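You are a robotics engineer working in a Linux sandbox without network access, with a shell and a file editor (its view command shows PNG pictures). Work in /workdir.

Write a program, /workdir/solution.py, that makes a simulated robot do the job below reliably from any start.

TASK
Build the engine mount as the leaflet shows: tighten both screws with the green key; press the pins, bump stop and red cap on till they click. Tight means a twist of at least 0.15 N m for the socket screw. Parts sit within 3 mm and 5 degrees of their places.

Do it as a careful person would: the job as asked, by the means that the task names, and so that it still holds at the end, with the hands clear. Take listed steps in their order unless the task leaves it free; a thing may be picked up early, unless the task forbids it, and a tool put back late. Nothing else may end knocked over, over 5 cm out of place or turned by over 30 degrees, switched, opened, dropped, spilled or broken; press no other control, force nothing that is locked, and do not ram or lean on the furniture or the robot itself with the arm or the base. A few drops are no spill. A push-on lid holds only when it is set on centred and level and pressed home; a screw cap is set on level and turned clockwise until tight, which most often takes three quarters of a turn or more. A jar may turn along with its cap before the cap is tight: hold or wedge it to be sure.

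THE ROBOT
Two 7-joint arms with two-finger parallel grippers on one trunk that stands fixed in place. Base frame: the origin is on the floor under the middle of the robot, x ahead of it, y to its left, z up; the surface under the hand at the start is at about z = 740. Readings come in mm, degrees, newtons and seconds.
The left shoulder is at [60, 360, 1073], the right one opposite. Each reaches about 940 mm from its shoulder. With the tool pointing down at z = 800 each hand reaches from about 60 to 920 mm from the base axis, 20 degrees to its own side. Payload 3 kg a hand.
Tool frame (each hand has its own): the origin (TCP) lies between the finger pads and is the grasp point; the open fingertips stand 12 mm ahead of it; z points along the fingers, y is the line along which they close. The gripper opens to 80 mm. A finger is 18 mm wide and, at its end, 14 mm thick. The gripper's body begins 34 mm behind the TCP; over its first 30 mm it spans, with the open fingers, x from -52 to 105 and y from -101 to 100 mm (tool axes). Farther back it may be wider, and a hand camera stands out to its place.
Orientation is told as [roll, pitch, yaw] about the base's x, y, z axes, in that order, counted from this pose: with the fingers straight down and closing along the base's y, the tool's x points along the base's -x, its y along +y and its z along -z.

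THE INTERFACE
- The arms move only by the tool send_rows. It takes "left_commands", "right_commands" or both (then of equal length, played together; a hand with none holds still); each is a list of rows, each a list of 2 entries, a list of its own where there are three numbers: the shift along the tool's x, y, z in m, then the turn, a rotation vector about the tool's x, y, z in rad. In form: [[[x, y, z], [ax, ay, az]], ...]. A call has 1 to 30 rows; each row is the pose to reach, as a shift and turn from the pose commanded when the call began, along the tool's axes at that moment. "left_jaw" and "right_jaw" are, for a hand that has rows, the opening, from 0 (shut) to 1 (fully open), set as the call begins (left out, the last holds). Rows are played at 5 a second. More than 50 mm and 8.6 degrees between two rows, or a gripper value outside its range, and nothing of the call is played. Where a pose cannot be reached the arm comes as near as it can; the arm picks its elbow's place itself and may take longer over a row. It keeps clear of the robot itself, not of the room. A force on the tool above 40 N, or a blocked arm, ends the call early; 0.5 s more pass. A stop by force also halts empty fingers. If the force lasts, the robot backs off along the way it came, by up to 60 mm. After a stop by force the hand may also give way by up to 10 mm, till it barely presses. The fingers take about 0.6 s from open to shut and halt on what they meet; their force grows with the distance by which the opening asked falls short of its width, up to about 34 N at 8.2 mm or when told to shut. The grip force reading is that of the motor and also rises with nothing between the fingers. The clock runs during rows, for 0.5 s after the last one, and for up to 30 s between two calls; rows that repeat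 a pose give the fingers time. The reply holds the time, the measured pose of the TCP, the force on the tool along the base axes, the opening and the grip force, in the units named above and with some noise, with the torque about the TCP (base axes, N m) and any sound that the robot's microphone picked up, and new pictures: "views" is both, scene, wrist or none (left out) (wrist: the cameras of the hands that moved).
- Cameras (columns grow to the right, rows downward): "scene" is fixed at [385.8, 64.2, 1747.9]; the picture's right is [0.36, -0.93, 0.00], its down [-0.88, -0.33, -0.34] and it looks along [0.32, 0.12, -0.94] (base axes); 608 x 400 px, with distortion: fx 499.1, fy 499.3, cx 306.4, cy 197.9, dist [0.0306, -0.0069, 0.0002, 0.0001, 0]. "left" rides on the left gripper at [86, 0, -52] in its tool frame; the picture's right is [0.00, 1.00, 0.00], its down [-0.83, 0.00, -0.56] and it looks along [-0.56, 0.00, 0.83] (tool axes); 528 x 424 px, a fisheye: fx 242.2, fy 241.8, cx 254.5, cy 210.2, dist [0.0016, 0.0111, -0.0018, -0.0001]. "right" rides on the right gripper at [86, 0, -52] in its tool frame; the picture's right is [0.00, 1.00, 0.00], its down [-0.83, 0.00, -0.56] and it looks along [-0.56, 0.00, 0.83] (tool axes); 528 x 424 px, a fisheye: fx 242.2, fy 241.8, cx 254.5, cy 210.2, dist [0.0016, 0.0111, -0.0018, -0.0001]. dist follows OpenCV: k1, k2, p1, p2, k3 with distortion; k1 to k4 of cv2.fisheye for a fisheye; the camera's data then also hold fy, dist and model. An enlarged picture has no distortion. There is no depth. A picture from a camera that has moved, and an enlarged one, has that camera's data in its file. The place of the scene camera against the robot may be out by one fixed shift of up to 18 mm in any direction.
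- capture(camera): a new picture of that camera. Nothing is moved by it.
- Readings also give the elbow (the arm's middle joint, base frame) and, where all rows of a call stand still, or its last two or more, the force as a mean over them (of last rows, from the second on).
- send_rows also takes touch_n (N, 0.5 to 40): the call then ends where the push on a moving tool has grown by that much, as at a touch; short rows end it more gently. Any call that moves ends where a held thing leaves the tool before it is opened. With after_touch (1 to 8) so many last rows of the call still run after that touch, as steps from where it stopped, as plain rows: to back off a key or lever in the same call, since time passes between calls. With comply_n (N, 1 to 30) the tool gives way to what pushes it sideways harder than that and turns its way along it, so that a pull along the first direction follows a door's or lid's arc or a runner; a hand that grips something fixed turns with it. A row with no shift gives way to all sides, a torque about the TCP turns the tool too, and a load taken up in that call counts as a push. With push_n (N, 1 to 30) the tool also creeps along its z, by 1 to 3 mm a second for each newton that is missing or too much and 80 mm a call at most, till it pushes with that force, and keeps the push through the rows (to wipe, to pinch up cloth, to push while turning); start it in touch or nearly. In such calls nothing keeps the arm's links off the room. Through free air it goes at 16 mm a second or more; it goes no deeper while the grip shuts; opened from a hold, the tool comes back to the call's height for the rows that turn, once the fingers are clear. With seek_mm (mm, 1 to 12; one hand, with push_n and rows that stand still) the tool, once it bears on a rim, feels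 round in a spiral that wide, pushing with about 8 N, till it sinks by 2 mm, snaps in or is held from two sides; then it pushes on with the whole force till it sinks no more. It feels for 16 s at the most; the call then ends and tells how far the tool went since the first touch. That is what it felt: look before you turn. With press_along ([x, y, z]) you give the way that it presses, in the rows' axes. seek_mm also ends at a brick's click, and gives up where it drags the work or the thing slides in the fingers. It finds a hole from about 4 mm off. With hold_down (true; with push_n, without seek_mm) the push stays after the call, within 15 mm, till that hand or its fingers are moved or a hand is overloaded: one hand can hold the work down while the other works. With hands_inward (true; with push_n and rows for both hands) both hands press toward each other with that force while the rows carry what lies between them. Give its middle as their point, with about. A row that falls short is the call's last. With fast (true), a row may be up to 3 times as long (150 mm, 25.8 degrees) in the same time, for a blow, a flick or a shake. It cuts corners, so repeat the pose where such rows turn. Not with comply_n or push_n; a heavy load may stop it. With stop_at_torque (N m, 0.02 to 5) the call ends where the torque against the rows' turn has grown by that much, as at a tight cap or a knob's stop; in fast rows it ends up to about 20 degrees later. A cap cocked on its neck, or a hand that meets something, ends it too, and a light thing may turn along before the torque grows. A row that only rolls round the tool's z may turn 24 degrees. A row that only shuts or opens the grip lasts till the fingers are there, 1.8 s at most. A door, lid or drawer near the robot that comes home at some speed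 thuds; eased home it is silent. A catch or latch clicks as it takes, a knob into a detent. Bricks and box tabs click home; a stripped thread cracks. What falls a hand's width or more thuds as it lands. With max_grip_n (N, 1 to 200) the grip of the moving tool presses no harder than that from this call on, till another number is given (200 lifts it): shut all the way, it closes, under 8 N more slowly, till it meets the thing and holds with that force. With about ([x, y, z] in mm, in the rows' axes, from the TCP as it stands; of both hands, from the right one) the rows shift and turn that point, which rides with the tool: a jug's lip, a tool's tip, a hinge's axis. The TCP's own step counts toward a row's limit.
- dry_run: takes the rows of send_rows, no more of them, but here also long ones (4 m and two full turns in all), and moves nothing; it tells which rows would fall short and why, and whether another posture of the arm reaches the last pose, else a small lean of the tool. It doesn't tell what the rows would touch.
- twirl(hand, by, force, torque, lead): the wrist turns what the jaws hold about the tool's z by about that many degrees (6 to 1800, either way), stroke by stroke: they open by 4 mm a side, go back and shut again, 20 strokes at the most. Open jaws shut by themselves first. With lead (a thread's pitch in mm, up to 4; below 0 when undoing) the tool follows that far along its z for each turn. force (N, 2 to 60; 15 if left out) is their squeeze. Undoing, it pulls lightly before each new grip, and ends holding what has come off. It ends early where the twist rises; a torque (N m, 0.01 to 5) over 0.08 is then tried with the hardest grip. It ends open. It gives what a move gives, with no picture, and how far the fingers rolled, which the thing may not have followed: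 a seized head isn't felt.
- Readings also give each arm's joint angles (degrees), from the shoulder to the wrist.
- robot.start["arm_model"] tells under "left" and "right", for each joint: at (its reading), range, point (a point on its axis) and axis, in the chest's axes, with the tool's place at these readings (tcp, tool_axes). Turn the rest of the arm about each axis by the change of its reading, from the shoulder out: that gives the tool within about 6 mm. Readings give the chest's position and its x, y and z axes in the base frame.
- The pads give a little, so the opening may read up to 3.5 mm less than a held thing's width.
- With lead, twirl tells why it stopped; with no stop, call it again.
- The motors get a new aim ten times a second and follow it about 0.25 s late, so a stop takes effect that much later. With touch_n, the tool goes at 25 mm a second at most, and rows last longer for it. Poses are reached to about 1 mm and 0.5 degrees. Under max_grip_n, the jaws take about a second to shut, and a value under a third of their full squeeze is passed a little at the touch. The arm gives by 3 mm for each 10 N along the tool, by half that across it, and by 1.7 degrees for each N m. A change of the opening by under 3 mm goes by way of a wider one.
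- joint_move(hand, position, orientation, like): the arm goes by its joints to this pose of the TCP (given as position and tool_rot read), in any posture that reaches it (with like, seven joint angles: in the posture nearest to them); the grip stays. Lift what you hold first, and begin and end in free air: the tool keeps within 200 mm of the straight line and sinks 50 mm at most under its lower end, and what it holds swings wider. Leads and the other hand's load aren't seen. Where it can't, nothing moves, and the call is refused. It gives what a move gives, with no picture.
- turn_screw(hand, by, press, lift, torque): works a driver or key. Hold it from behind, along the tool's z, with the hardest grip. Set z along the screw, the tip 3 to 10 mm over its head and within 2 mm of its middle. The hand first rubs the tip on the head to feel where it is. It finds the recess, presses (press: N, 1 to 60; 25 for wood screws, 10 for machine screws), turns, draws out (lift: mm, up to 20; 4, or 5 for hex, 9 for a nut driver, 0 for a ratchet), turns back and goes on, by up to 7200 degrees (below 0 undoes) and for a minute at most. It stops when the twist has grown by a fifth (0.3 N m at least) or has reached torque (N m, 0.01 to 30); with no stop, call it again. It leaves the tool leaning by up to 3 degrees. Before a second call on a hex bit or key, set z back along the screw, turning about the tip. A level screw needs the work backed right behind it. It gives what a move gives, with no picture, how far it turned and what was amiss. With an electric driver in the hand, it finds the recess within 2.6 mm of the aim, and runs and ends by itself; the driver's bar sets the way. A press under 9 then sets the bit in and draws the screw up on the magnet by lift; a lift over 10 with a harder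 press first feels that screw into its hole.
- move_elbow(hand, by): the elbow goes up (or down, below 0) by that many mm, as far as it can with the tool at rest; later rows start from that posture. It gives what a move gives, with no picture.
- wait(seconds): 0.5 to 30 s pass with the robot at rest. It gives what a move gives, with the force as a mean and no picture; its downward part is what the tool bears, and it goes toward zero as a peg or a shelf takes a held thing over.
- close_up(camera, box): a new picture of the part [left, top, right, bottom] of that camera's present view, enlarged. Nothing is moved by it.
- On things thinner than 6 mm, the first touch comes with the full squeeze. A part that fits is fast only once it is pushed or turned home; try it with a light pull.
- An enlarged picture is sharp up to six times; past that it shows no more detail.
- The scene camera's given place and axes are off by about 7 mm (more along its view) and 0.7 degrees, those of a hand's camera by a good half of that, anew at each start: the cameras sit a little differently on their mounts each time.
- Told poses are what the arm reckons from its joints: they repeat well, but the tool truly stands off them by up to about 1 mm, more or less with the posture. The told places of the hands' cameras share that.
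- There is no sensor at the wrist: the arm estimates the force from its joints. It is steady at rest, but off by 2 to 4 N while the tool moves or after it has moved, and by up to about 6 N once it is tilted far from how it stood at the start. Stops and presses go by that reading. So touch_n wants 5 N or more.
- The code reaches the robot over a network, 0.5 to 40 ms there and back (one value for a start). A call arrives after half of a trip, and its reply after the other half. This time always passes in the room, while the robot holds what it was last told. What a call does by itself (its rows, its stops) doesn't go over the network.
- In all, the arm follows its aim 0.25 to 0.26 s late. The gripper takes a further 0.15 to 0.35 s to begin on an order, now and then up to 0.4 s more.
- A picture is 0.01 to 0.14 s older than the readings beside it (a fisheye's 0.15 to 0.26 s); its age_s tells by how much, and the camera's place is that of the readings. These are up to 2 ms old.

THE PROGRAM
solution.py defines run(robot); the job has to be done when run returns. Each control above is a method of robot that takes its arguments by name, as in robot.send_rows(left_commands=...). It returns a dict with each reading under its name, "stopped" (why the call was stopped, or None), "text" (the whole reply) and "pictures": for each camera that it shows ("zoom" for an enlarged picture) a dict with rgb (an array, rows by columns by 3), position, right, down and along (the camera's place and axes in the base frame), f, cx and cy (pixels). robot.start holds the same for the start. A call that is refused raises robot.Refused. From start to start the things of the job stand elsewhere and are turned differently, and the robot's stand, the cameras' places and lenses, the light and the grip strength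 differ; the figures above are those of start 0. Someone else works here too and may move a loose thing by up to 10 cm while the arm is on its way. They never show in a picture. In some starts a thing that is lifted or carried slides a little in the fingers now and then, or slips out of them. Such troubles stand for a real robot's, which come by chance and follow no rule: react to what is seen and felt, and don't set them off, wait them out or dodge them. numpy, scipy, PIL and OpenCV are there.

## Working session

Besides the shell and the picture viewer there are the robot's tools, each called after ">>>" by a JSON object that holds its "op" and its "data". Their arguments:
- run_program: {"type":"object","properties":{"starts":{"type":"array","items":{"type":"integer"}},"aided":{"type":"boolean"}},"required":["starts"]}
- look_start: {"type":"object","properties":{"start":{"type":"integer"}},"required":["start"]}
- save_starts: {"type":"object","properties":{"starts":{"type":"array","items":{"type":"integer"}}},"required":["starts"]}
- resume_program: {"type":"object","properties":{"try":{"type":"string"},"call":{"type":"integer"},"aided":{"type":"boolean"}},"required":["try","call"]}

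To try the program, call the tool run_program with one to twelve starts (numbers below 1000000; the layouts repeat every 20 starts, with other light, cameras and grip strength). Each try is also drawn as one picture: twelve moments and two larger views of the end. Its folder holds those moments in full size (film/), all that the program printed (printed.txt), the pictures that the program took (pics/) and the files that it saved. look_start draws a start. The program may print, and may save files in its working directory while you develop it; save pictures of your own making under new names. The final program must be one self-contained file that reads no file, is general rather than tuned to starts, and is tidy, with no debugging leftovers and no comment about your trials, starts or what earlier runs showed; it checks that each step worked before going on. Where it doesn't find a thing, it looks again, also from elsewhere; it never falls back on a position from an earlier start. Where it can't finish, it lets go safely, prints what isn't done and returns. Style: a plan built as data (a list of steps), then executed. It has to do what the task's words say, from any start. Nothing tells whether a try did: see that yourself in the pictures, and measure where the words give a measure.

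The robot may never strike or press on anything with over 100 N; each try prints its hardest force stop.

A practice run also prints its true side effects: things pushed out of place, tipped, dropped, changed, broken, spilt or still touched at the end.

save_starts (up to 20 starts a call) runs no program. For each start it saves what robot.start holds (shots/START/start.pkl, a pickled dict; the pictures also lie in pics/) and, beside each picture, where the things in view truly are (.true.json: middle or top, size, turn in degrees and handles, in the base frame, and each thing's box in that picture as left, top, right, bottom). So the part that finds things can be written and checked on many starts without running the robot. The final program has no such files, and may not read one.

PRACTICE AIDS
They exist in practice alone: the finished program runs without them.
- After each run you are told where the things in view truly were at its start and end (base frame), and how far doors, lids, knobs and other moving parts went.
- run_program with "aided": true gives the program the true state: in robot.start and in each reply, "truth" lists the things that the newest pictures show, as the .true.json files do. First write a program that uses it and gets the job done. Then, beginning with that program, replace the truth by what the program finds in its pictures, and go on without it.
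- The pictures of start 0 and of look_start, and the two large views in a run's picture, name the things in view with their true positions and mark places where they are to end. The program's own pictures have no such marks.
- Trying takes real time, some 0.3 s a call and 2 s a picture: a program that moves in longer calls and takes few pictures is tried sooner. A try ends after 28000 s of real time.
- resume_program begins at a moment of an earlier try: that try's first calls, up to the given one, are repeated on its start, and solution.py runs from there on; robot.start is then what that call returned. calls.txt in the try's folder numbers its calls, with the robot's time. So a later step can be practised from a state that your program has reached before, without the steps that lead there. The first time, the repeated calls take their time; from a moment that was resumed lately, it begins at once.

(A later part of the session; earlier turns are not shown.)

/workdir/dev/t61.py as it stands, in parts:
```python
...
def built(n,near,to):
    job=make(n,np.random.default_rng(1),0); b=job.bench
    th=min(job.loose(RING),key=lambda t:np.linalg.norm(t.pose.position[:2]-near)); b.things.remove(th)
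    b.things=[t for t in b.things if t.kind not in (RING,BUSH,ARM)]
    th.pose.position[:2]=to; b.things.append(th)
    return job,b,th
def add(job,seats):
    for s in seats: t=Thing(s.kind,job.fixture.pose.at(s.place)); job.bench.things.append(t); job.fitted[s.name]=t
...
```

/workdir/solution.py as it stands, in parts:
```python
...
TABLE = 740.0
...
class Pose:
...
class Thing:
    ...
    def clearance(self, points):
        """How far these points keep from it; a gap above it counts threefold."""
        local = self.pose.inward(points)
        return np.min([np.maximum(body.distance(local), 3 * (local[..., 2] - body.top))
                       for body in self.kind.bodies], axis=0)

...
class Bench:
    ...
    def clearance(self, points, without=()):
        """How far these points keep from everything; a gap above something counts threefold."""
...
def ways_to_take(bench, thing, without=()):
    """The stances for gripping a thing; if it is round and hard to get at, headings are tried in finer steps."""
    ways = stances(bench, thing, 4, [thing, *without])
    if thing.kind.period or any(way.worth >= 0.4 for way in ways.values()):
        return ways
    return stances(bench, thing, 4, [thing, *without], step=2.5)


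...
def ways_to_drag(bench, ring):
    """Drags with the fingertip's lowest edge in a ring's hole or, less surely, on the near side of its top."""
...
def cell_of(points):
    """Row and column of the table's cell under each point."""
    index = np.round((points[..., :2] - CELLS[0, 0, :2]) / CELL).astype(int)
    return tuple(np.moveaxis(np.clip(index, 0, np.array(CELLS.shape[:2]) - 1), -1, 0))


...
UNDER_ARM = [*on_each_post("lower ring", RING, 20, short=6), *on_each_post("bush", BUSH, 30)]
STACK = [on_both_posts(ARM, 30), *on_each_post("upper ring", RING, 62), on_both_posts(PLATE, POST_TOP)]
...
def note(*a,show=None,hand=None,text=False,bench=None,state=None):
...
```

>>> {"op": "resume_program", "data": {"try": "045_start123", "call": 413}}

```text
start 123: the program crashed; ended at 947 s after 73 calls; force stops 0; side effects: none; picture: runs/048_start123/film.png
truly, at the start (base frame, mm): rubber ring middle [754.0, 167.0, 745.0], turned -11.0 degrees; rubber ring middle [873.0, 104.0, 745.0], turned -54.0 degrees; rubber ring middle [738.0, 249.0, 745.0], turned 77.0 degrees; rubber ring middle [788.0, 99.0, 745.0], turned -168.0 degrees; mount bush middle [874.0, 255.0, 756.0], turned -154.0 degrees; mount bush middle [713.0, 327.0, 756.0], turned 177.0 degrees; cast mount arm middle [671.0, -63.0, 756.0], turned 151.0 degrees; ribbed top plate middle [630.0, -256.0, 748.0], turned 92.0 degrees; socket screw middle [714.0, -241.0, 754.0], turned -90.0 degrees; socket screw middle [714.0, -285.0, 754.0], turned -90.0 degrees; locating pin middle [714.0, -329.0, 761.0], turned -90.0 degrees; locating pin middle [762.0, -285.0, 761.0], turned -90.0 degrees; orange bump stop middle [762.0, -241.0, 761.0], turned -90.0 degrees; red thread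 cap middle [651.0, 144.0, 750.0], turned 40.0 degrees; green t-handle key middle [858.0, -280.0, 792.0], turned -90.0 degrees; green plug middle [770.0, 383.0, 763.0], turned 90.0 degrees
truly, at the end (base frame, mm): rubber ring middle [817.0, -105.0, 765.0], turned 19.0 degrees; rubber ring middle [817.0, -104.0, 807.0], turned -16.0 degrees; rubber ring middle [817.0, -14.0, 807.0], turned -13.0 degrees; rubber ring middle [818.0, -14.0, 765.0], turned 112.0 degrees; mount bush middle [817.0, -104.0, 786.0], turned 66.0 degrees; cast mount arm middle [793.0, -59.0, 786.0], turned -90.0 degrees; ribbed top plate middle [630.0, -256.0, 748.0], turned 92.0 degrees; socket screw middle [714.0, -241.0, 754.0], turned -90.0 degrees; socket screw middle [714.0, -285.0, 754.0], turned -90.0 degrees; locating pin middle [714.0, -329.0, 761.0], turned -90.0 degrees; locating pin middle [762.0, -285.0, 761.0], turned -90.0 degrees; orange bump stop middle [762.0, -241.0, 761.0], turned -90.0 degrees; red thread cap middle [651.0, 144.0, 750.0], turned 40.0 degrees; green plug middle [770.0, 437.0, 763.0], turned 90.0 degrees; red plug middle [770.0, 493.0, 763.0], turned 90.0 degrees; green plug middle [770.0, 383.0, 763.0], turned 90.0 degrees
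FITTED
Traceback (most recent call last):
  File "solution.py", line 2541, in run
    raise RuntimeError('experiment ends here')
RuntimeError: experiment ends here
```

```bash
cd /workdir && sed 's/np.float64//g' runs/048_start123/log.txt | cut -c1-230
```

```text
[4] spot [925.04  88.69 740.  ] 0.90 #1
[6] touch Drag(worth=(0.041492359012189034), side='left', lean=55, heading=(20.0), opening=80, offset=array([-33.72,  37.74,  23.09]), shift=array([-22.5 ,  38.97,   0.  ])) [ 0.58 -0.03  1.91] [-0.58  0.03 -0.04] | p=[891.9 126.4
[7] pressed [ 0.58 -0.13  1.71] [ 0.   0.1 -2.3] | p=[891.9 126.3 764.8] F=[-1.9 -0.7  3.7] M=[ 0.1  -0.02  0.26] w=79.8 q=[ 18  78  -1  48 -80  30 -77] 
[8] drawn [-22.12  38.97  -0.29] | p=[869.2 165.4 762.8] F=[ 0.2 -4.5 -0.6] M=[ 0.55 -0.11  0.39] w=79.9 q=[ 19  69  -7  63 -87  25 -66] 
[13] spot [918.92  97.44 740.  ] 0.90 #2
[18] spot [918.33  97.49 740.  ] 0.86 #3
[20] touch Drag(worth=(0.22130989196417877), side='left', lean=50, heading=(20.0), opening=80, offset=array([-19.4 ,  42.96,  20.45]), shift=array([-31.82,  31.82,   0.  ])) [ 0.77 -0.44  3.95] [-0.77  0.44 -0.03] | p=[899.7 140. 
[21] pressed [ 0.97 -0.64  3.95] [-0.2  0.2 -2.5] | p=[899.9 139.8 764.4] F=[-2.7 -0.6  2.7] M=[ 0.17 -0.16  0.18] w=79.7 q=[ 16  80   0  45 -69  28 -88] 
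[22] drawn [-30.13  31.56   2.95] | p=[868.8 172.  763.4] F=[ 3.3 -3.9  2.2] M=[ 0.35 -0.09  0.28] w=79.9 q=[ 18  69  -7  64 -78  22 -74] 
[27] spot [889.24 129.9  740.  ] 0.87 #4
[32] spot [888.86 129.84 740.  ] 0.67 #5
[34] touch Drag(worth=(0.6), side='left', lean=25, heading=(20.0), opening=80, offset=array([-13.35,  45.16,  20.59]), shift=array([-45.,   0.,   0.])) [ 0.29 -0.2   3.51] [-0.29  0.2  -0.04] | p=[875.8 174.8 764.1] F=[-0.6 -2.1  
[35] pressed [ 0.49 -0.2   3.11] [-0.2  0.  -2.1] | p=[876.  174.8 763.7] F=[-1.  -0.9  2.9] M=[ 0.05 -0.01  0.03] w=79.8 q=[   6   74   16   52  -44   39 -122] 
[36] drawn [-44.81  -0.2    1.91] | p=[830.7 174.8 762.5] F=[ 3.5 -0.6  2.9] M=[0.15 0.06 0.1 ] w=79.9 q=[   5   63   12   72  -48   31 -112] 
[41] spot [845.89 129.14 740.  ] 0.73 #6
[41] choose ring 0.88 <l c290 t40 w40 tip2 turn0 0.98> <l c-30 t40 w40 tip2 turn0 0.67>
[45] sight [ 817.42 -105.52  812.  ] [-0.77 -1.44  0.  ] 0.99 #7
[50] pick ring <l c290 t40 w40 tip2 turn0 0.98> [845.17 128.65 740.  ] [-0.73 -0.49  0.  ] 0.86 0.00 #8
[53] gripped | p=[844.8 130.2 757.6] F=[ 0.  -2.2  0.6] M=[0.2  0.12 0.11] w=37.8 q=[ 3 71 15 60 37 36 88] 
[55] reference [-0.1  -0.55  0.  ] 0.82 #9
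[61] in hand  [0.04 0.12 0.  ] [-0.  0. -0.] 0.84 0.84 0.84 #10
[63] lowered False [0.51 0.17 1.31] | p=[ 816.9 -104.2  819.6] F=[-0.6 -3.2  3.2] M=[0.36 0.02 0.36] w=37.8 q=[  12   83   41   45  -67   26 -152] 
[64] let go | p=[ 816.9 -104.2  818.6] F=[ 0.2 -2.9  0.9] M=[0.36 0.18 0.24] w=53.8 q=[  12   84   41   44  -66   26 -152] 
[67] placed [ 0.48 -0.05  1.36] 0.92 #11
```

```bash
cd /workdir && python3 dev/strip.py | grep -v "'eye'" && python3 -m py_compile solution.py && cp solution.py bak/final_3.py && cp -r src bak/src_n && cd dev && export OMP_NUM_THREADS=1 && cat > t64.py <<'EOF'
from t61 import *
rng=np.random.default_rng(0); t0=time.time(); n=no=dr=0
job,b,th=built(4,(862,-19),(859,-24)); add(job,UNDER_ARM+STACK[:2])
while time.time()-t0<25:
    th.pose=Pose(np.array([rng.uniform(840,950),rng.uniform(-320,200),TABLE]))
    if min(o.clearance(th.pose.position[None])[0] for o in b.things if o is not th)<20 or b.clutter[cell_of(th.pose.position)]>0: continue
    n+=1
    if not ways_to_take(b,th):
        no+=1; d=max(ways_to_drag(b,th),key=lambda d:d.worth,default=None); dr+=d is not None
print(n,'places;',no,'not grippable;',dr,'of those can be dragged')
EOF
python3 t64.py; cd .. && cmp solution.py bak/final_3.py && grep -c "note(\|experiment" solution.py
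```

```text
2378 lines; longest 131 ; over 130: 0
43 places; 23 not grippable; 6 of those can be dragged
0
```

>>> {"op": "run_program", "data": {"starts": [128,129,130,131,132,135,140,142,143,144,146,154]}}

```text
start 128: the program ran to its end; ended at 1923 s after 1050 calls; force stops 0; side effects: none; picture: runs/049_start128/film.png
truly, at the start (base frame, mm): rubber ring middle [831.0, 183.0, 745.0], turned -157.0 degrees; rubber ring middle [646.0, 58.0, 745.0], turned 150.0 degrees; rubber ring middle [648.0, 221.0, 745.0], turned -171.0 degrees; rubber ring middle [754.0, 47.0, 745.0], turned 55.0 degrees; mount bush middle [728.0, 187.0, 756.0], turned 45.0 degrees; mount bush middle [731.0, -58.0, 756.0], turned -134.0 degrees; cast mount arm middle [629.0, -119.0, 756.0], turned -102.0 degrees; ribbed top plate middle [756.0, -480.0, 748.0], turned -32.0 degrees; socket screw middle [714.0, -291.0, 754.0], turned -90.0 degrees; socket screw middle [714.0, -335.0, 754.0], turned -90.0 degrees; locating pin middle [714.0, -379.0, 761.0], turned -90.0 degrees; locating pin middle [762.0, -335.0, 761.0], turned -90.0 degrees; orange bump stop middle [762.0, -291.0, 761.0], turned -90.0 degrees; red thread cap middle [622.0, -237.0, 750.0], turned 15.0 degrees; green plug middle [770.0, 333.0, 763.0], turned 90.0 degrees; green t-handle key middle [858.0, -330.0, 792.0], turned -90.0 degrees
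truly, at the end (base frame, mm): rubber ring middle [819.0, -65.0, 807.0], turned 134.0 degrees; rubber ring middle [818.0, -155.0, 765.0], turned -1.0 degrees; rubber ring middle [818.0, -154.0, 807.0], turned 126.0 degrees; rubber ring middle [819.0, -65.0, 765.0], turned 54.0 degrees; mount bush middle [818.0, -155.0, 786.0], turned 104.0 degrees; mount bush middle [819.0, -65.0, 786.0], turned -124.0 degrees; cast mount arm middle [794.0, -109.0, 786.0], turned -91.0 degrees; ribbed top plate middle [818.0, -109.0, 821.0], turned 89.0 degrees; socket screw middle [818.0, -65.0, 815.0], turned 70.0 degrees; socket screw middle [818.0, -155.0, 815.0], turned -8.0 degrees; locating pin middle [765.0, -156.0, 787.0], turned 60.0 degrees; locating pin middle [766.0, -60.0, 787.0], turned 18.0 degrees; orange bump stop middle [766.0, -92.0, 788.0], turned 61.0 degrees; red thread cap middle [765.0, -126.0, 793.0], turned -145.0 degrees; red plug middle [770.0, 443.0, 763.0], turned 90.0 degrees; red plug middle [770.0, 497.0, 763.0], turned 90.0 degrees
fit the upper ring 2: the ring slipped out of the fingers
fit the screw 1: the screw slipped out of the fingers
fit the screw 1: the screw can't be set there as it lies in the fingers
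fit the screw 1: the screw slipped out of the fingers
the engine mount is built

start 129: the program ran to its end; ended at 1624 s after 876 calls; force stops 0; side effects: none; picture: runs/049_start129/film.png
truly, at the start (base frame, mm): rubber ring middle [800.0, 237.0, 745.0], turned 103.0 degrees; rubber ring middle [668.0, 214.0, 745.0], turned 155.0 degrees; rubber ring middle [722.0, -62.0, 745.0], turned 15.0 degrees; rubber ring middle [617.0, 128.0, 745.0], turned 179.0 degrees; mount bush middle [809.0, -252.0, 756.0], turned 98.0 degrees; mount bush middle [865.0, 138.0, 756.0], turned -104.0 degrees; cast mount arm middle [622.0, -56.0, 756.0], turned -85.0 degrees; ribbed top plate middle [622.0, -207.0, 748.0], turned 30.0 degrees; socket screw middle [714.0, -241.0, 754.0], turned -90.0 degrees; socket screw middle [714.0, -285.0, 754.0], turned -90.0 degrees; locating pin middle [714.0, -329.0, 761.0], turned -90.0 degrees; locating pin middle [762.0, -285.0, 761.0], turned -90.0 degrees; orange bump stop middle [762.0, -241.0, 761.0], turned -90.0 degrees; red thread cap middle [708.0, 1.0, 750.0], turned 39.0 degrees; green t-handle key middle [858.0, -280.0, 792.0], turned -90.0 degrees; green plug middle [770.0, 383.0, 763.0], turned 90.0 degrees
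truly, at the end (base frame, mm): rubber ring middle [819.0, -15.0, 807.0], turned 13.0 degrees; rubber ring middle [818.0, -105.0, 807.0], turned 65.0 degrees; rubber ring middle [819.0, -15.0, 765.0], turned 65.0 degrees; rubber ring middle [818.0, -105.0, 765.0], turned 17.0 degrees; mount bush middle [818.0, -105.0, 786.0], turned 97.0 degrees; mount bush middle [819.0, -15.0, 786.0], turned -123.0 degrees; cast mount arm middle [794.0, -59.0, 786.0], turned -91.0 degrees; ribbed top plate middle [818.0, -60.0, 821.0], turned -90.0 degrees; socket screw middle [818.0, -15.0, 815.0], turned -3.0 degrees; socket screw middle [818.0, -105.0, 815.0], turned 55.0 degrees; locating pin middle [765.0, -107.0, 787.0], turned 125.0 degrees; locating pin middle [767.0, -11.0, 787.0], turned -79.0 degrees; orange bump stop middle [766.0, -43.0, 788.0], turned 110.0 degrees; red thread cap middle [765.0, -77.0, 793.0], turned 19.0 degrees; green plug middle [770.0, 437.0, 763.0], turned 90.0 degrees; red plug middle [770.0, 493.0, 763.0], turned 90.0 degrees
fit the lower ring 2: the ring is no longer where it was
the engine mount is built

start 130: the program ran to its end; ended at 1534 s after 792 calls; force stops 0; side effects: none; picture: runs/049_start130/film.png
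truly, at the start (base frame, mm): rubber ring middle [739.0, -123.0, 745.0], turned 178.0 degrees; rubber ring middle [785.0, 243.0, 745.0], turned -42.0 degrees; rubber ring middle [607.0, 196.0, 745.0], turned 37.0 degrees; rubber ring middle [688.0, 201.0, 745.0], turned -73.0 degrees; mount bush middle [849.0, 164.0, 756.0], turned -145.0 degrees; mount bush middle [710.0, 86.0, 756.0], turned 28.0 degrees; cast mount arm middle [609.0, -63.0, 756.0], turned 25.0 degrees; ribbed top plate middle [632.0, -442.0, 748.0], turned -16.0 degrees; socket screw middle [714.0, -291.0, 754.0], turned -90.0 degrees; socket screw middle [714.0, -335.0, 754.0], turned -90.0 degrees; locating pin middle [714.0, -379.0, 761.0], turned -90.0 degrees; locating pin middle [762.0, -335.0, 761.0], turned -90.0 degrees; orange bump stop middle [762.0, -291.0, 761.0], turned -90.0 degrees; red thread cap middle [810.0, 77.0, 750.0], turned -179.0 degrees; green t-handle key middle [858.0, -330.0, 792.0], turned -90.0 degrees; green plug middle [770.0, 333.0, 763.0], turned 90.0 degrees
truly, at the end (base frame, mm): rubber ring middle [818.0, -65.0, 765.0], turned 8.0 degrees; rubber ring middle [819.0, -65.0, 807.0], turned -123.0 degrees; rubber ring middle [818.0, -155.0, 807.0], turned -3.0 degrees; rubber ring middle [818.0, -155.0, 765.0], turned -83.0 degrees; mount bush middle [818.0, -155.0, 786.0], turned 45.0 degrees; mount bush middle [818.0, -65.0, 786.0], turned 36.0 degrees; cast mount arm middle [794.0, -109.0, 786.0], turned -90.0 degrees; ribbed top plate middle [819.0, -110.0, 821.0], turned 89.0 degrees; socket screw middle [818.0, -65.0, 815.0], turned 9.0 degrees; socket screw middle [818.0, -155.0, 815.0], turned -15.0 degrees; locating pin middle [765.0, -157.0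, 787.0], turned 60.0 degrees; locating pin middle [766.0, -61.0, 787.0], turned 20.0 degrees; orange bump stop middle [766.0, -93.0, 788.0], turned 60.0 degrees; red thread cap middle [765.0, -127.0, 793.0], turned -128.0 degrees; red plug middle [770.0, 443.0, 763.0], turned 90.0 degrees; red plug middle [770.0, 497.0, 763.0], turned 90.0 degrees
the engine mount is built

start 131: the program ran to its end; ended at 1799 s after 999 calls; force stops 0; side effects: none; picture: runs/049_start131/film.png
truly, at the start (base frame, mm): rubber ring middle [852.0, 265.0, 745.0], turned 157.0 degrees; rubber ring middle [671.0, 250.0, 745.0], turned -41.0 degrees; rubber ring middle [757.0, 204.0, 745.0], turned 179.0 degrees; rubber ring middle [601.0, 332.0, 745.0], turned -8.0 degrees; mount bush middle [594.0, 125.0, 756.0], turned 88.0 degrees; mount bush middle [606.0, 252.0, 756.0], turned -55.0 degrees; cast mount arm middle [658.0, 14.0, 756.0], turned 68.0 degrees; ribbed top plate middle [643.0, -210.0, 748.0], turned -78.0 degrees; socket screw middle [714.0, -191.0, 754.0], turned -90.0 degrees; socket screw middle [714.0, -235.0, 754.0], turned -90.0 degrees; locating pin middle [714.0, -279.0, 761.0], turned -90.0 degrees; locating pin middle [762.0, -235.0, 761.0], turned -90.0 degrees; orange bump stop middle [762.0, -191.0, 761.0], turned -90.0 degrees; red thread cap middle [855.0, 166.0, 750.0], turned 26.0 degrees; green t-handle key middle [858.0, -230.0, 792.0], turned -90.0 degrees; mount foot middle [818.0, -10.0, 782.0], turned -90.0 degrees
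truly, at the end (base frame, mm): rubber ring middle [818.0, -55.0, 765.0], turned 105.0 degrees; rubber ring middle [819.0, 35.0, 807.0], turned -121.0 degrees; rubber ring middle [819.0, 35.0, 765.0], turned 118.0 degrees; rubber ring middle [818.0, -55.0, 807.0], turned -108.0 degrees; mount bush middle [819.0, 35.0, 786.0], turned 18.0 degrees; mount bush middle [818.0, -55.0, 786.0], turned -147.0 degrees; cast mount arm middle [794.0, -10.0, 786.0], turned -90.0 degrees; ribbed top plate middle [819.0, -10.0, 821.0], turned 90.0 degrees; socket screw middle [818.0, 35.0, 815.0], turned 156.0 degrees; socket screw middle [818.0, -55.0, 815.0], turned 55.0 degrees; locating pin middle [765.0, -57.0, 787.0], turned 110.0 degrees; locating pin middle [766.0, 38.0, 787.0], turned -58.0 degrees; orange bump stop middle [766.0, 6.0, 788.0], turned 101.0 degrees; red thread cap middle [765.0, -28.0, 793.0], turned -95.0 degrees; green plug middle [770.0, 433.0, 763.0], turned 90.0 degrees; green plug middle [770.0, 487.0, 763.0], turned 90.0 degrees
fit the cast arm: the cast arm is no longer where it was
the engine mount is built

start 132: the program ran to its end; ended at 1677 s after 918 calls; force stops 0; side effects: none; picture: runs/049_start132/film.png
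truly, at the start (base frame, mm): rubber ring middle [579.0, 140.0, 745.0], turned -18.0 degrees; rubber ring middle [659.0, 84.0, 745.0], turned -107.0 degrees; rubber ring middle [723.0, 242.0, 745.0], turned 177.0 degrees; rubber ring middle [758.0, 332.0, 745.0], turned -36.0 degrees; mount bush middle [799.0, 224.0, 756.0], turned 0.0 degrees; mount bush middle [723.0, 109.0, 756.0], turned -164.0 degrees; cast mount arm middle [671.0, -33.0, 756.0], turned 2.0 degrees; ribbed top plate middle [601.0, -250.0, 748.0], turned 84.0 degrees; socket screw middle [714.0, -191.0, 754.0], turned -90.0 degrees; socket screw middle [714.0, -235.0, 754.0], turned -90.0 degrees; locating pin middle [714.0, -279.0, 761.0], turned -90.0 degrees; locating pin middle [762.0, -235.0, 761.0], turned -90.0 degrees; orange bump stop middle [762.0, -191.0, 761.0], turned -90.0 degrees; red thread cap middle [914.0, 204.0, 750.0], turned -65.0 degrees; green t-handle key middle [858.0, -230.0, 792.0], turned -90.0 degrees; mount foot middle [818.0, -10.0, 782.0], turned -90.0 degrees
truly, at the end (base frame, mm): rubber ring middle [818.0, -55.0, 765.0], turned -138.0 degrees; rubber ring middle [819.0, 35.0, 765.0], turned -169.0 degrees; rubber ring middle [819.0, 35.0, 807.0], turned 106.0 degrees; rubber ring middle [818.0, -55.0, 807.0], turned -116.0 degrees; mount bush middle [818.0, -55.0, 786.0], turned -80.0 degrees; mount bush middle [819.0, 35.0, 786.0], turned 153.0 degrees; cast mount arm middle [794.0, -9.0, 786.0], turned -90.0 degrees; ribbed top plate middle [818.0, -10.0, 821.0], turned -91.0 degrees; socket screw middle [818.0, 35.0, 815.0], turned 159.0 degrees; socket screw middle [818.0, -55.0, 815.0], turned 61.0 degrees; locating pin middle [765.0, -57.0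, 787.0], turned 102.0 degrees; locating pin middle [766.0, 39.0, 787.0], turned -58.0 degrees; orange bump stop middle [766.0, 7.0, 788.0], turned 101.0 degrees; red thread cap middle [766.0, -27.0, 793.0], turned -134.0 degrees; green plug middle [770.0, 433.0, 763.0], turned 90.0 degrees; green plug middle [770.0, 487.0, 763.0], turned 90.0 degrees
the engine mount is built

start 135: the program ran to its end; ended at 1680 s after 916 calls; force stops 0; side effects: none; picture: runs/049_start135/film.png
truly, at the start (base frame, mm): rubber ring middle [598.0, 244.0, 745.0], turned 45.0 degrees; rubber ring middle [728.0, 184.0, 745.0], turned -94.0 degrees; rubber ring middle [706.0, 305.0, 745.0], turned 122.0 degrees; rubber ring middle [659.0, 120.0, 745.0], turned 56.0 degrees; mount bush middle [837.0, 223.0, 756.0], turned 101.0 degrees; mount bush middle [834.0, 151.0, 756.0], turned -70.0 degrees; cast mount arm middle [669.0, -20.0, 756.0], turned -127.0 degrees; ribbed top plate middle [822.0, -365.0, 748.0], turned 19.0 degrees; socket screw middle [714.0, -191.0, 754.0], turned -90.0 degrees; socket screw middle [714.0, -235.0, 754.0], turned -90.0 degrees; locating pin middle [714.0, -279.0, 761.0], turned -90.0 degrees; locating pin middle [762.0, -235.0, 761.0], turned -90.0 degrees; orange bump stop middle [762.0, -191.0, 761.0], turned -90.0 degrees; red thread cap middle [589.0, -171.0, 750.0], turned 168.0 degrees; green t-handle key middle [858.0, -230.0, 792.0], turned -90.0 degrees; green plug middle [770.0, 433.0, 763.0], turned 90.0 degrees
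truly, at the end (base frame, mm): rubber ring middle [818.0, -55.0, 807.0], turned -35.0 degrees; rubber ring middle [818.0, 35.0, 765.0], turned -164.0 degrees; rubber ring middle [819.0, 35.0, 807.0], turned 41.0 degrees; rubber ring middle [818.0, -55.0, 765.0], turned -65.0 degrees; mount bush middle [818.0, -55.0, 786.0], turned 29.0 degrees; mount bush middle [819.0, 35.0, 786.0], turned -101.0 degrees; cast mount arm middle [794.0, -9.0, 786.0], turned -91.0 degrees; ribbed top plate middle [818.0, -10.0, 821.0], turned 89.0 degrees; socket screw middle [818.0, 35.0, 815.0], turned 143.0 degrees; socket screw middle [818.0, -55.0, 815.0], turned 37.0 degrees; locating pin middle [764.0, -56.0, 787.0], turned 89.0 degrees; locating pin middle [766.0, 40.0, 787.0], turned -59.0 degrees; orange bump stop middle [765.0, 8.0, 789.0], turned 80.0 degrees; red thread cap middle [765.0, -26.0, 793.0], turned -3.0 degrees; green plug middle [770.0, 433.0, 763.0], turned 90.0 degrees; green plug middle [770.0, 487.0, 763.0], turned 90.0 degrees
the engine mount is built

start 140: the program ran to its end; ended at 2921 s after 1628 calls; force stops 0; side effects: none; picture: runs/049_start140/film.png
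truly, at the start (base frame, mm): rubber ring middle [714.0, 411.0, 745.0], turned 179.0 degrees; rubber ring middle [802.0, 332.0, 745.0], turned -106.0 degrees; rubber ring middle [705.0, 180.0, 745.0], turned 38.0 degrees; rubber ring middle [598.0, 114.0, 745.0], turned 134.0 degrees; mount bush middle [737.0, -18.0, 756.0], turned 106.0 degrees; mount bush middle [735.0, 246.0, 756.0], turned 118.0 degrees; cast mount arm middle [645.0, -10.0, 756.0], turned 98.0 degrees; ribbed top plate middle [628.0, -232.0, 748.0], turned 42.0 degrees; socket screw middle [714.0, -141.0, 754.0], turned -90.0 degrees; socket screw middle [714.0, -185.0, 754.0], turned -90.0 degrees; locating pin middle [714.0, -229.0, 761.0], turned -90.0 degrees; locating pin middle [762.0, -185.0, 761.0], turned -90.0 degrees; orange bump stop middle [762.0, -141.0, 761.0], turned -90.0 degrees; red thread cap middle [803.0, -155.0, 750.0], turned 82.0 degrees; green plug middle [770.0, 483.0, 763.0], turned 90.0 degrees; mount foot middle [818.0, 40.0, 782.0], turned -90.0 degrees
truly, at the end (base frame, mm): rubber ring middle [818.0, -5.0, 807.0], turned 79.0 degrees; rubber ring middle [819.0, 85.0, 807.0], turned 59.0 degrees; rubber ring middle [819.0, 85.0, 765.0], turned -23.0 degrees; rubber ring middle [818.0, -5.0, 765.0], turned -91.0 degrees; mount bush middle [818.0, 84.0, 786.0], turned 114.0 degrees; mount bush middle [818.0, -5.0, 786.0], turned 36.0 degrees; cast mount arm middle [794.0, 40.0, 786.0], turned -91.0 degrees; ribbed top plate middle [818.0, 41.0, 821.0], turned -90.0 degrees; socket screw middle [818.0, 85.0, 815.0], turned 54.0 degrees; socket screw middle [818.0, -5.0, 815.0], turned 99.0 degrees; locating pin middle [765.0, -8.0, 787.0], turned 130.0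 degrees; locating pin middle [766.0, 88.0, 787.0], turned -9.0 degrees; orange bump stop middle [766.0, 56.0, 788.0], turned 40.0 degrees; red thread cap middle [765.0, 22.0, 793.0], turned 172.0 degrees; green plug middle [770.0, 483.0, 763.0], turned 90.0 degrees; green plug middle [770.0, 537.0, 763.0], turned 90.0 degrees
fit the lower ring 2: the ring slipped out of the fingers
fit the lower ring 2: the hands find no way to take the fallen ring
fit the lower ring 2: the hands find no way to take the fallen ring
fit the lower ring 2: the ring slipped out of the fingers
fit the upper ring 1: the ring slipped out of the fingers
fit the upper ring 1: the ring slipped out of the fingers
fit the screw 1: the screw's thread doesn't catch
tighten screw 2: the key has slid in the fingers
the engine mount is built

start 142: the program ran to its end; ended at 1455 s after 767 calls; force stops 0; side effects: none; picture: runs/049_start142/film.png
truly, at the start (base frame, mm): rubber ring middle [733.0, -120.0, 745.0], turned -80.0 degrees; rubber ring middle [729.0, 18.0, 745.0], turned 64.0 degrees; rubber ring middle [636.0, 195.0, 745.0], turned 79.0 degrees; rubber ring middle [662.0, 120.0, 745.0], turned -23.0 degrees; mount bush middle [767.0, 94.0, 756.0], turned -23.0 degrees; mount bush middle [822.0, 84.0, 756.0], turned -60.0 degrees; cast mount arm middle [624.0, -91.0, 756.0], turned 177.0 degrees; ribbed top plate middle [684.0, -268.0, 748.0], turned -176.0 degrees; socket screw middle [714.0, -341.0, 754.0], turned -90.0 degrees; socket screw middle [714.0, -385.0, 754.0], turned -90.0 degrees; locating pin middle [714.0, -429.0, 761.0], turned -90.0 degrees; locating pin middle [762.0, -385.0, 761.0], turned -90.0 degrees; orange bump stop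 middle [762.0, -341.0, 761.0], turned -90.0 degrees; red thread cap middle [808.0, -550.0, 750.0], turned -139.0 degrees; green plug middle [770.0, 283.0, 763.0], turned 90.0 degrees; green plug middle [770.0, 337.0, 763.0], turned 90.0 degrees
truly, at the end (base frame, mm): rubber ring middle [818.0, -115.0, 765.0], turned 90.0 degrees; rubber ring middle [818.0, -205.0, 765.0], turned -117.0 degrees; rubber ring middle [818.0, -205.0, 807.0], turned 8.0 degrees; rubber ring middle [818.0, -115.0, 807.0], turned 177.0 degrees; mount bush middle [818.0, -205.0, 786.0], turned 46.0 degrees; mount bush middle [818.0, -115.0, 786.0], turned -142.0 degrees; cast mount arm middle [794.0, -160.0, 786.0], turned -90.0 degrees; ribbed top plate middle [818.0, -161.0, 821.0], turned 90.0 degrees; socket screw middle [818.0, -115.0, 815.0], turned -98.0 degrees; socket screw middle [818.0, -205.0, 815.0], turned -107.0 degrees; locating pin middle [765.0, -208.0, 787.0], turned -40.0 degrees; locating pin middle [765.0, -112.0, 787.0], turned 19.0 degrees; orange bump stop middle [765.0, -144.0, 788.0], turned -60.0 degrees; red thread cap middle [765.0, -178.0, 793.0], turned -108.0 degrees; red plug middle [770.0, 447.0, 763.0], turned 90.0 degrees; red plug middle [770.0, 393.0, 763.0], turned 90.0 degrees
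the engine mount is built

start 143: the program ran to its end; ended at 1617 s after 823 calls; force stops 0; side effects: none; picture: runs/049_start143/film.png
truly, at the start (base frame, mm): rubber ring middle [754.0, 166.0, 745.0], turned -11.0 degrees; rubber ring middle [873.0, 104.0, 745.0], turned -54.0 degrees; rubber ring middle [738.0, 249.0, 745.0], turned 77.0 degrees; rubber ring middle [788.0, 98.0, 745.0], turned -168.0 degrees; mount bush middle [874.0, 255.0, 756.0], turned -154.0 degrees; mount bush middle [713.0, 327.0, 756.0], turned 177.0 degrees; cast mount arm middle [671.0, -63.0, 756.0], turned 151.0 degrees; ribbed top plate middle [630.0, -257.0, 748.0], turned 92.0 degrees; socket screw middle [714.0, -241.0, 754.0], turned -90.0 degrees; socket screw middle [714.0, -285.0, 754.0], turned -90.0 degrees; locating pin middle [714.0, -329.0, 761.0], turned -90.0 degrees; locating pin middle [762.0, -285.0, 761.0], turned -90.0 degrees; orange bump stop middle [762.0, -241.0, 761.0], turned -90.0 degrees; red thread cap middle [651.0, 144.0, 750.0], turned 40.0 degrees; green plug middle [770.0, 383.0, 763.0], turned 90.0 degrees; green plug middle [770.0, 437.0, 763.0], turned 90.0 degrees
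truly, at the end (base frame, mm): rubber ring middle [818.0, -105.0, 765.0], turned 18.0 degrees; rubber ring middle [819.0, -15.0, 807.0], turned -34.0 degrees; rubber ring middle [818.0, -105.0, 807.0], turned -13.0 degrees; rubber ring middle [818.0, -15.0, 765.0], turned 113.0 degrees; mount bush middle [819.0, -15.0, 786.0], turned 153.0 degrees; mount bush middle [818.0, -105.0, 786.0], turned -25.0 degrees; cast mount arm middle [794.0, -60.0, 786.0], turned -91.0 degrees; ribbed top plate middle [819.0, -61.0, 821.0], turned -90.0 degrees; socket screw middle [818.0, -15.0, 815.0], turned 26.0 degrees; socket screw middle [818.0, -105.0, 815.0], turned -19.0 degrees; locating pin middle [765.0, -108.0, 787.0], turned 40.0 degrees; locating pin middle [766.0, -12.0, 787.0], turned -68.0 degrees; orange bump stop middle [766.0, -44.0, 788.0], turned 40.0 degrees; red thread cap middle [765.0, -78.0, 793.0], turned 10.0 degrees; green plug middle [770.0, 437.0, 763.0], turned 90.0 degrees; red plug middle [770.0, 493.0, 763.0], turned 90.0 degrees
the engine mount is built

start 144: the program ran to its end; ended at 1588 s after 848 calls; force stops 0; side effects: none; picture: runs/049_start144/film.png
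truly, at the start (base frame, mm): rubber ring middle [599.0, 98.0, 745.0], turned -104.0 degrees; rubber ring middle [740.0, 38.0, 745.0], turned -41.0 degrees; rubber ring middle [714.0, 116.0, 745.0], turned 124.0 degrees; rubber ring middle [862.0, -19.0, 745.0], turned -73.0 degrees; mount bush middle [863.0, 43.0, 756.0], turned -100.0 degrees; mount bush middle [646.0, 170.0, 756.0], turned -119.0 degrees; cast mount arm middle [620.0, -95.0, 756.0], turned 97.0 degrees; ribbed top plate middle [624.0, -410.0, 748.0], turned -82.0 degrees; socket screw middle [714.0, -341.0, 754.0], turned -90.0 degrees; socket screw middle [714.0, -385.0, 754.0], turned -90.0 degrees; locating pin middle [714.0, -429.0, 761.0], turned -90.0 degrees; locating pin middle [762.0, -385.0, 761.0], turned -90.0 degrees; orange bump stop middle [762.0, -341.0, 761.0], turned -90.0 degrees; red thread cap middle [736.0, -26.0, 750.0], turned -39.0 degrees; green plug middle [770.0, 283.0, 763.0], turned 90.0 degrees; green plug middle [770.0, 337.0, 763.0], turned 90.0 degrees
truly, at the end (base frame, mm): rubber ring middle [818.0, -205.0, 807.0], turned 66.0 degrees; rubber ring middle [819.0, -115.0, 765.0], turned -51.0 degrees; rubber ring middle [818.0, -205.0, 765.0], turned 84.0 degrees; rubber ring middle [819.0, -115.0, 807.0], turned -178.0 degrees; mount bush middle [818.0, -205.0, 786.0], turned -170.0 degrees; mount bush middle [819.0, -115.0, 786.0], turned -129.0 degrees; cast mount arm middle [794.0, -159.0, 786.0], turned -91.0 degrees; ribbed top plate middle [819.0, -159.0, 821.0], turned -90.0 degrees; socket screw middle [818.0, -115.0, 815.0], turned -137.0 degrees; socket screw middle [818.0, -205.0, 815.0], turned 28.0 degrees; locating pin middle [765.0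, -207.0, 787.0], turned -51.0 degrees; locating pin middle [766.0, -111.0, 787.0], turned 20.0 degrees; orange bump stop middle [766.0, -143.0, 788.0], turned -70.0 degrees; red thread cap middle [765.0, -177.0, 793.0], turned -39.0 degrees; red plug middle [770.0, 447.0, 763.0], turned 90.0 degrees; red plug middle [770.0, 393.0, 763.0], turned 90.0 degrees
fit the cast arm: the cast arm is no longer where it was
the engine mount is built

start 146: the program ran to its end; ended at 2506 s after 1316 calls; force stops 0; side effects: none; picture: runs/049_start146/film.png
truly, at the start (base frame, mm): rubber ring middle [738.0, 28.0, 745.0], turned 162.0 degrees; rubber ring middle [839.0, 149.0, 745.0], turned 172.0 degrees; rubber ring middle [806.0, 313.0, 745.0], turned -115.0 degrees; rubber ring middle [641.0, 378.0, 745.0], turned -10.0 degrees; mount bush middle [731.0, -80.0, 756.0], turned 144.0 degrees; mount bush middle [751.0, 145.0, 756.0], turned -154.0 degrees; cast mount arm middle [638.0, 136.0, 756.0], turned 79.0 degrees; ribbed top plate middle [620.0, -224.0, 748.0], turned 176.0 degrees; socket screw middle [714.0, -191.0, 754.0], turned -90.0 degrees; socket screw middle [714.0, -235.0, 754.0], turned -90.0 degrees; locating pin middle [714.0, -279.0, 761.0], turned -90.0 degrees; locating pin middle [762.0, -235.0, 761.0], turned -90.0 degrees; orange bump stop middle [762.0, -191.0, 761.0], turned -90.0 degrees; red thread cap middle [860.0, -311.0, 750.0], turned 16.0 degrees; green t-handle key middle [858.0, -230.0, 792.0], turned -90.0 degrees; green plug middle [770.0, 433.0, 763.0], turned 90.0 degrees
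truly, at the end (base frame, mm): rubber ring middle [819.0, 35.0, 765.0], turned 141.0 degrees; rubber ring middle [818.0, -55.0, 765.0], turned -108.0 degrees; rubber ring middle [818.0, 35.0, 807.0], turned 166.0 degrees; rubber ring middle [818.0, -55.0, 807.0], turned -110.0 degrees; mount bush middle [819.0, 35.0, 786.0], turned 132.0 degrees; mount bush middle [818.0, -55.0, 786.0], turned 105.0 degrees; cast mount arm middle [794.0, -10.0, 786.0], turned -91.0 degrees; ribbed top plate middle [818.0, -10.0, 821.0], turned -90.0 degrees; socket screw middle [818.0, 35.0, 815.0], turned 144.0 degrees; socket screw middle [818.0, -55.0, 815.0], turned 75.0 degrees; locating pin middle [765.0, -57.0, 787.0], turned 121.0 degrees; locating pin middle [766.0, 39.0, 787.0], turned -58.0 degrees; orange bump stop middle [765.0, 6.0, 789.0], turned 101.0 degrees; red thread cap middle [765.0, -27.0, 793.0], turned 16.0 degrees; green plug middle [770.0, 433.0, 763.0], turned 90.0 degrees; green plug middle [770.0, 487.0, 763.0], turned 90.0 degrees
fit the bush 1: the bush slipped out of the fingers
fit the bush 1: the bush slipped out of the fingers
fit the bush 1: the bush can't be set there as it lies in the fingers
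fit the screw 1: the screw slipped out of the fingers
fit the screw 1: the screw slipped out of the fingers
the engine mount is built

start 154: the program ran to its end; ended at 1978 s after 1118 calls; force stops 0; side effects: none; picture: runs/049_start154/film.png
truly, at the start (base frame, mm): rubber ring middle [735.0, 195.0, 745.0], turned -62.0 degrees; rubber ring middle [913.0, 201.0, 745.0], turned 57.0 degrees; rubber ring middle [733.0, 123.0, 745.0], turned 6.0 degrees; rubber ring middle [825.0, 153.0, 745.0], turned 177.0 degrees; mount bush middle [732.0, 5.0, 756.0], turned 83.0 degrees; mount bush middle [672.0, 55.0, 756.0], turned 10.0 degrees; cast mount arm middle [706.0, -97.0, 756.0], turned 162.0 degrees; ribbed top plate middle [721.0, -453.0, 748.0], turned -145.0 degrees; socket screw middle [764.0, -241.0, 754.0], turned -90.0 degrees; socket screw middle [764.0, -285.0, 754.0], turned -90.0 degrees; locating pin middle [764.0, -329.0, 761.0], turned -90.0 degrees; locating pin middle [812.0, -285.0, 761.0], turned -90.0 degrees; orange bump stop middle [812.0, -241.0, 761.0], turned -90.0 degrees; red thread cap middle [718.0, -224.0, 750.0], turned 162.0 degrees; green plug middle [820.0, 383.0, 763.0], turned 90.0 degrees; green plug middle [820.0, 437.0, 763.0], turned 90.0 degrees
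truly, at the end (base frame, mm): rubber ring middle [868.0, -105.0, 765.0], turned -43.0 degrees; rubber ring middle [868.0, -105.0, 807.0], turned -14.0 degrees; rubber ring middle [869.0, -15.0, 765.0], turned -75.0 degrees; rubber ring middle [869.0, -15.0, 807.0], turned 116.0 degrees; mount bush middle [869.0, -15.0, 786.0], turned -6.0 degrees; mount bush middle [868.0, -105.0, 786.0], turned -91.0 degrees; cast mount arm middle [843.0, -59.0, 786.0], turned -91.0 degrees; ribbed top plate middle [869.0, -60.0, 821.0], turned -90.0 degrees; socket screw middle [868.0, -15.0, 815.0], turned 168.0 degrees; socket screw middle [868.0, -105.0, 815.0], turned 117.0 degrees; locating pin middle [814.0, -106.0, 787.0], turned 12.0 degrees; locating pin middle [816.0, -10.0, 787.0], turned -28.0 degrees; orange bump stop middle [815.0, -42.0, 788.0], turned -50.0 degrees; red thread cap middle [814.0, -76.0, 793.0], turned 92.0 degrees; green plug middle [820.0, 437.0, 763.0], turned 90.0 degrees; red plug middle [820.0, 493.0, 763.0], turned 90.0 degrees
tighten screw 2: the key has slid in the fingers
the engine mount is built
```

```bash
cd /workdir && cmp solution.py bak/final_3.py && cmp solution.py runs/049_start140/solution.py && echo same && grep -n "open(\|pickle\|truth\|note(\|print(" solution.py; cat runs/049_start*/printed.txt | sed 's/^[^:]*: //' | sort | uniq -c | sort -rn; grep -l "slipped" runs/049_start*/printed.txt
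```

```text
same
2317:                print(f"{step.name}: {trouble}")
2378:    print("not done: " + "; ".join(step.name for step in steps) if steps else "the engine mount is built")
     12 the engine mount is built
      5 the ring slipped out of the fingers
      4 the screw slipped out of the fingers
      2 the key has slid in the fingers
      2 the hands find no way to take the fallen ring
      2 the cast arm is no longer where it was
      2 the bush slipped out of the fingers
      1 the screw's thread doesn't catch
      1 the screw can't be set there as it lies in the fingers
      1 the ring is no longer where it was
      1 the bush can't be set there as it lies in the fingers
runs/049_start128/printed.txt
runs/049_start140/printed.txt
runs/049_start146/printed.txt
```

View /workdir/runs/049_start140/film.png

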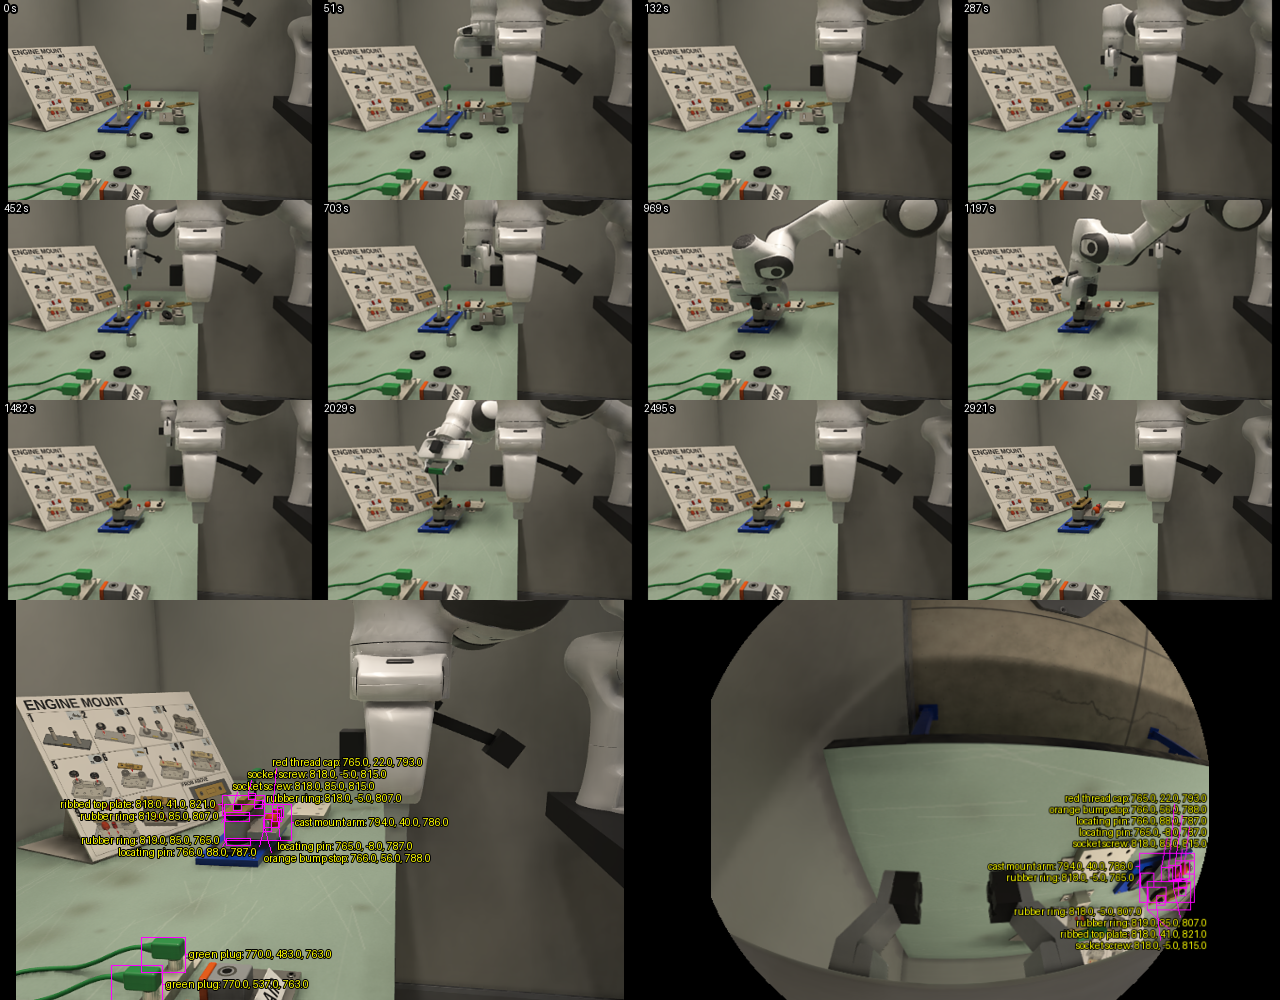

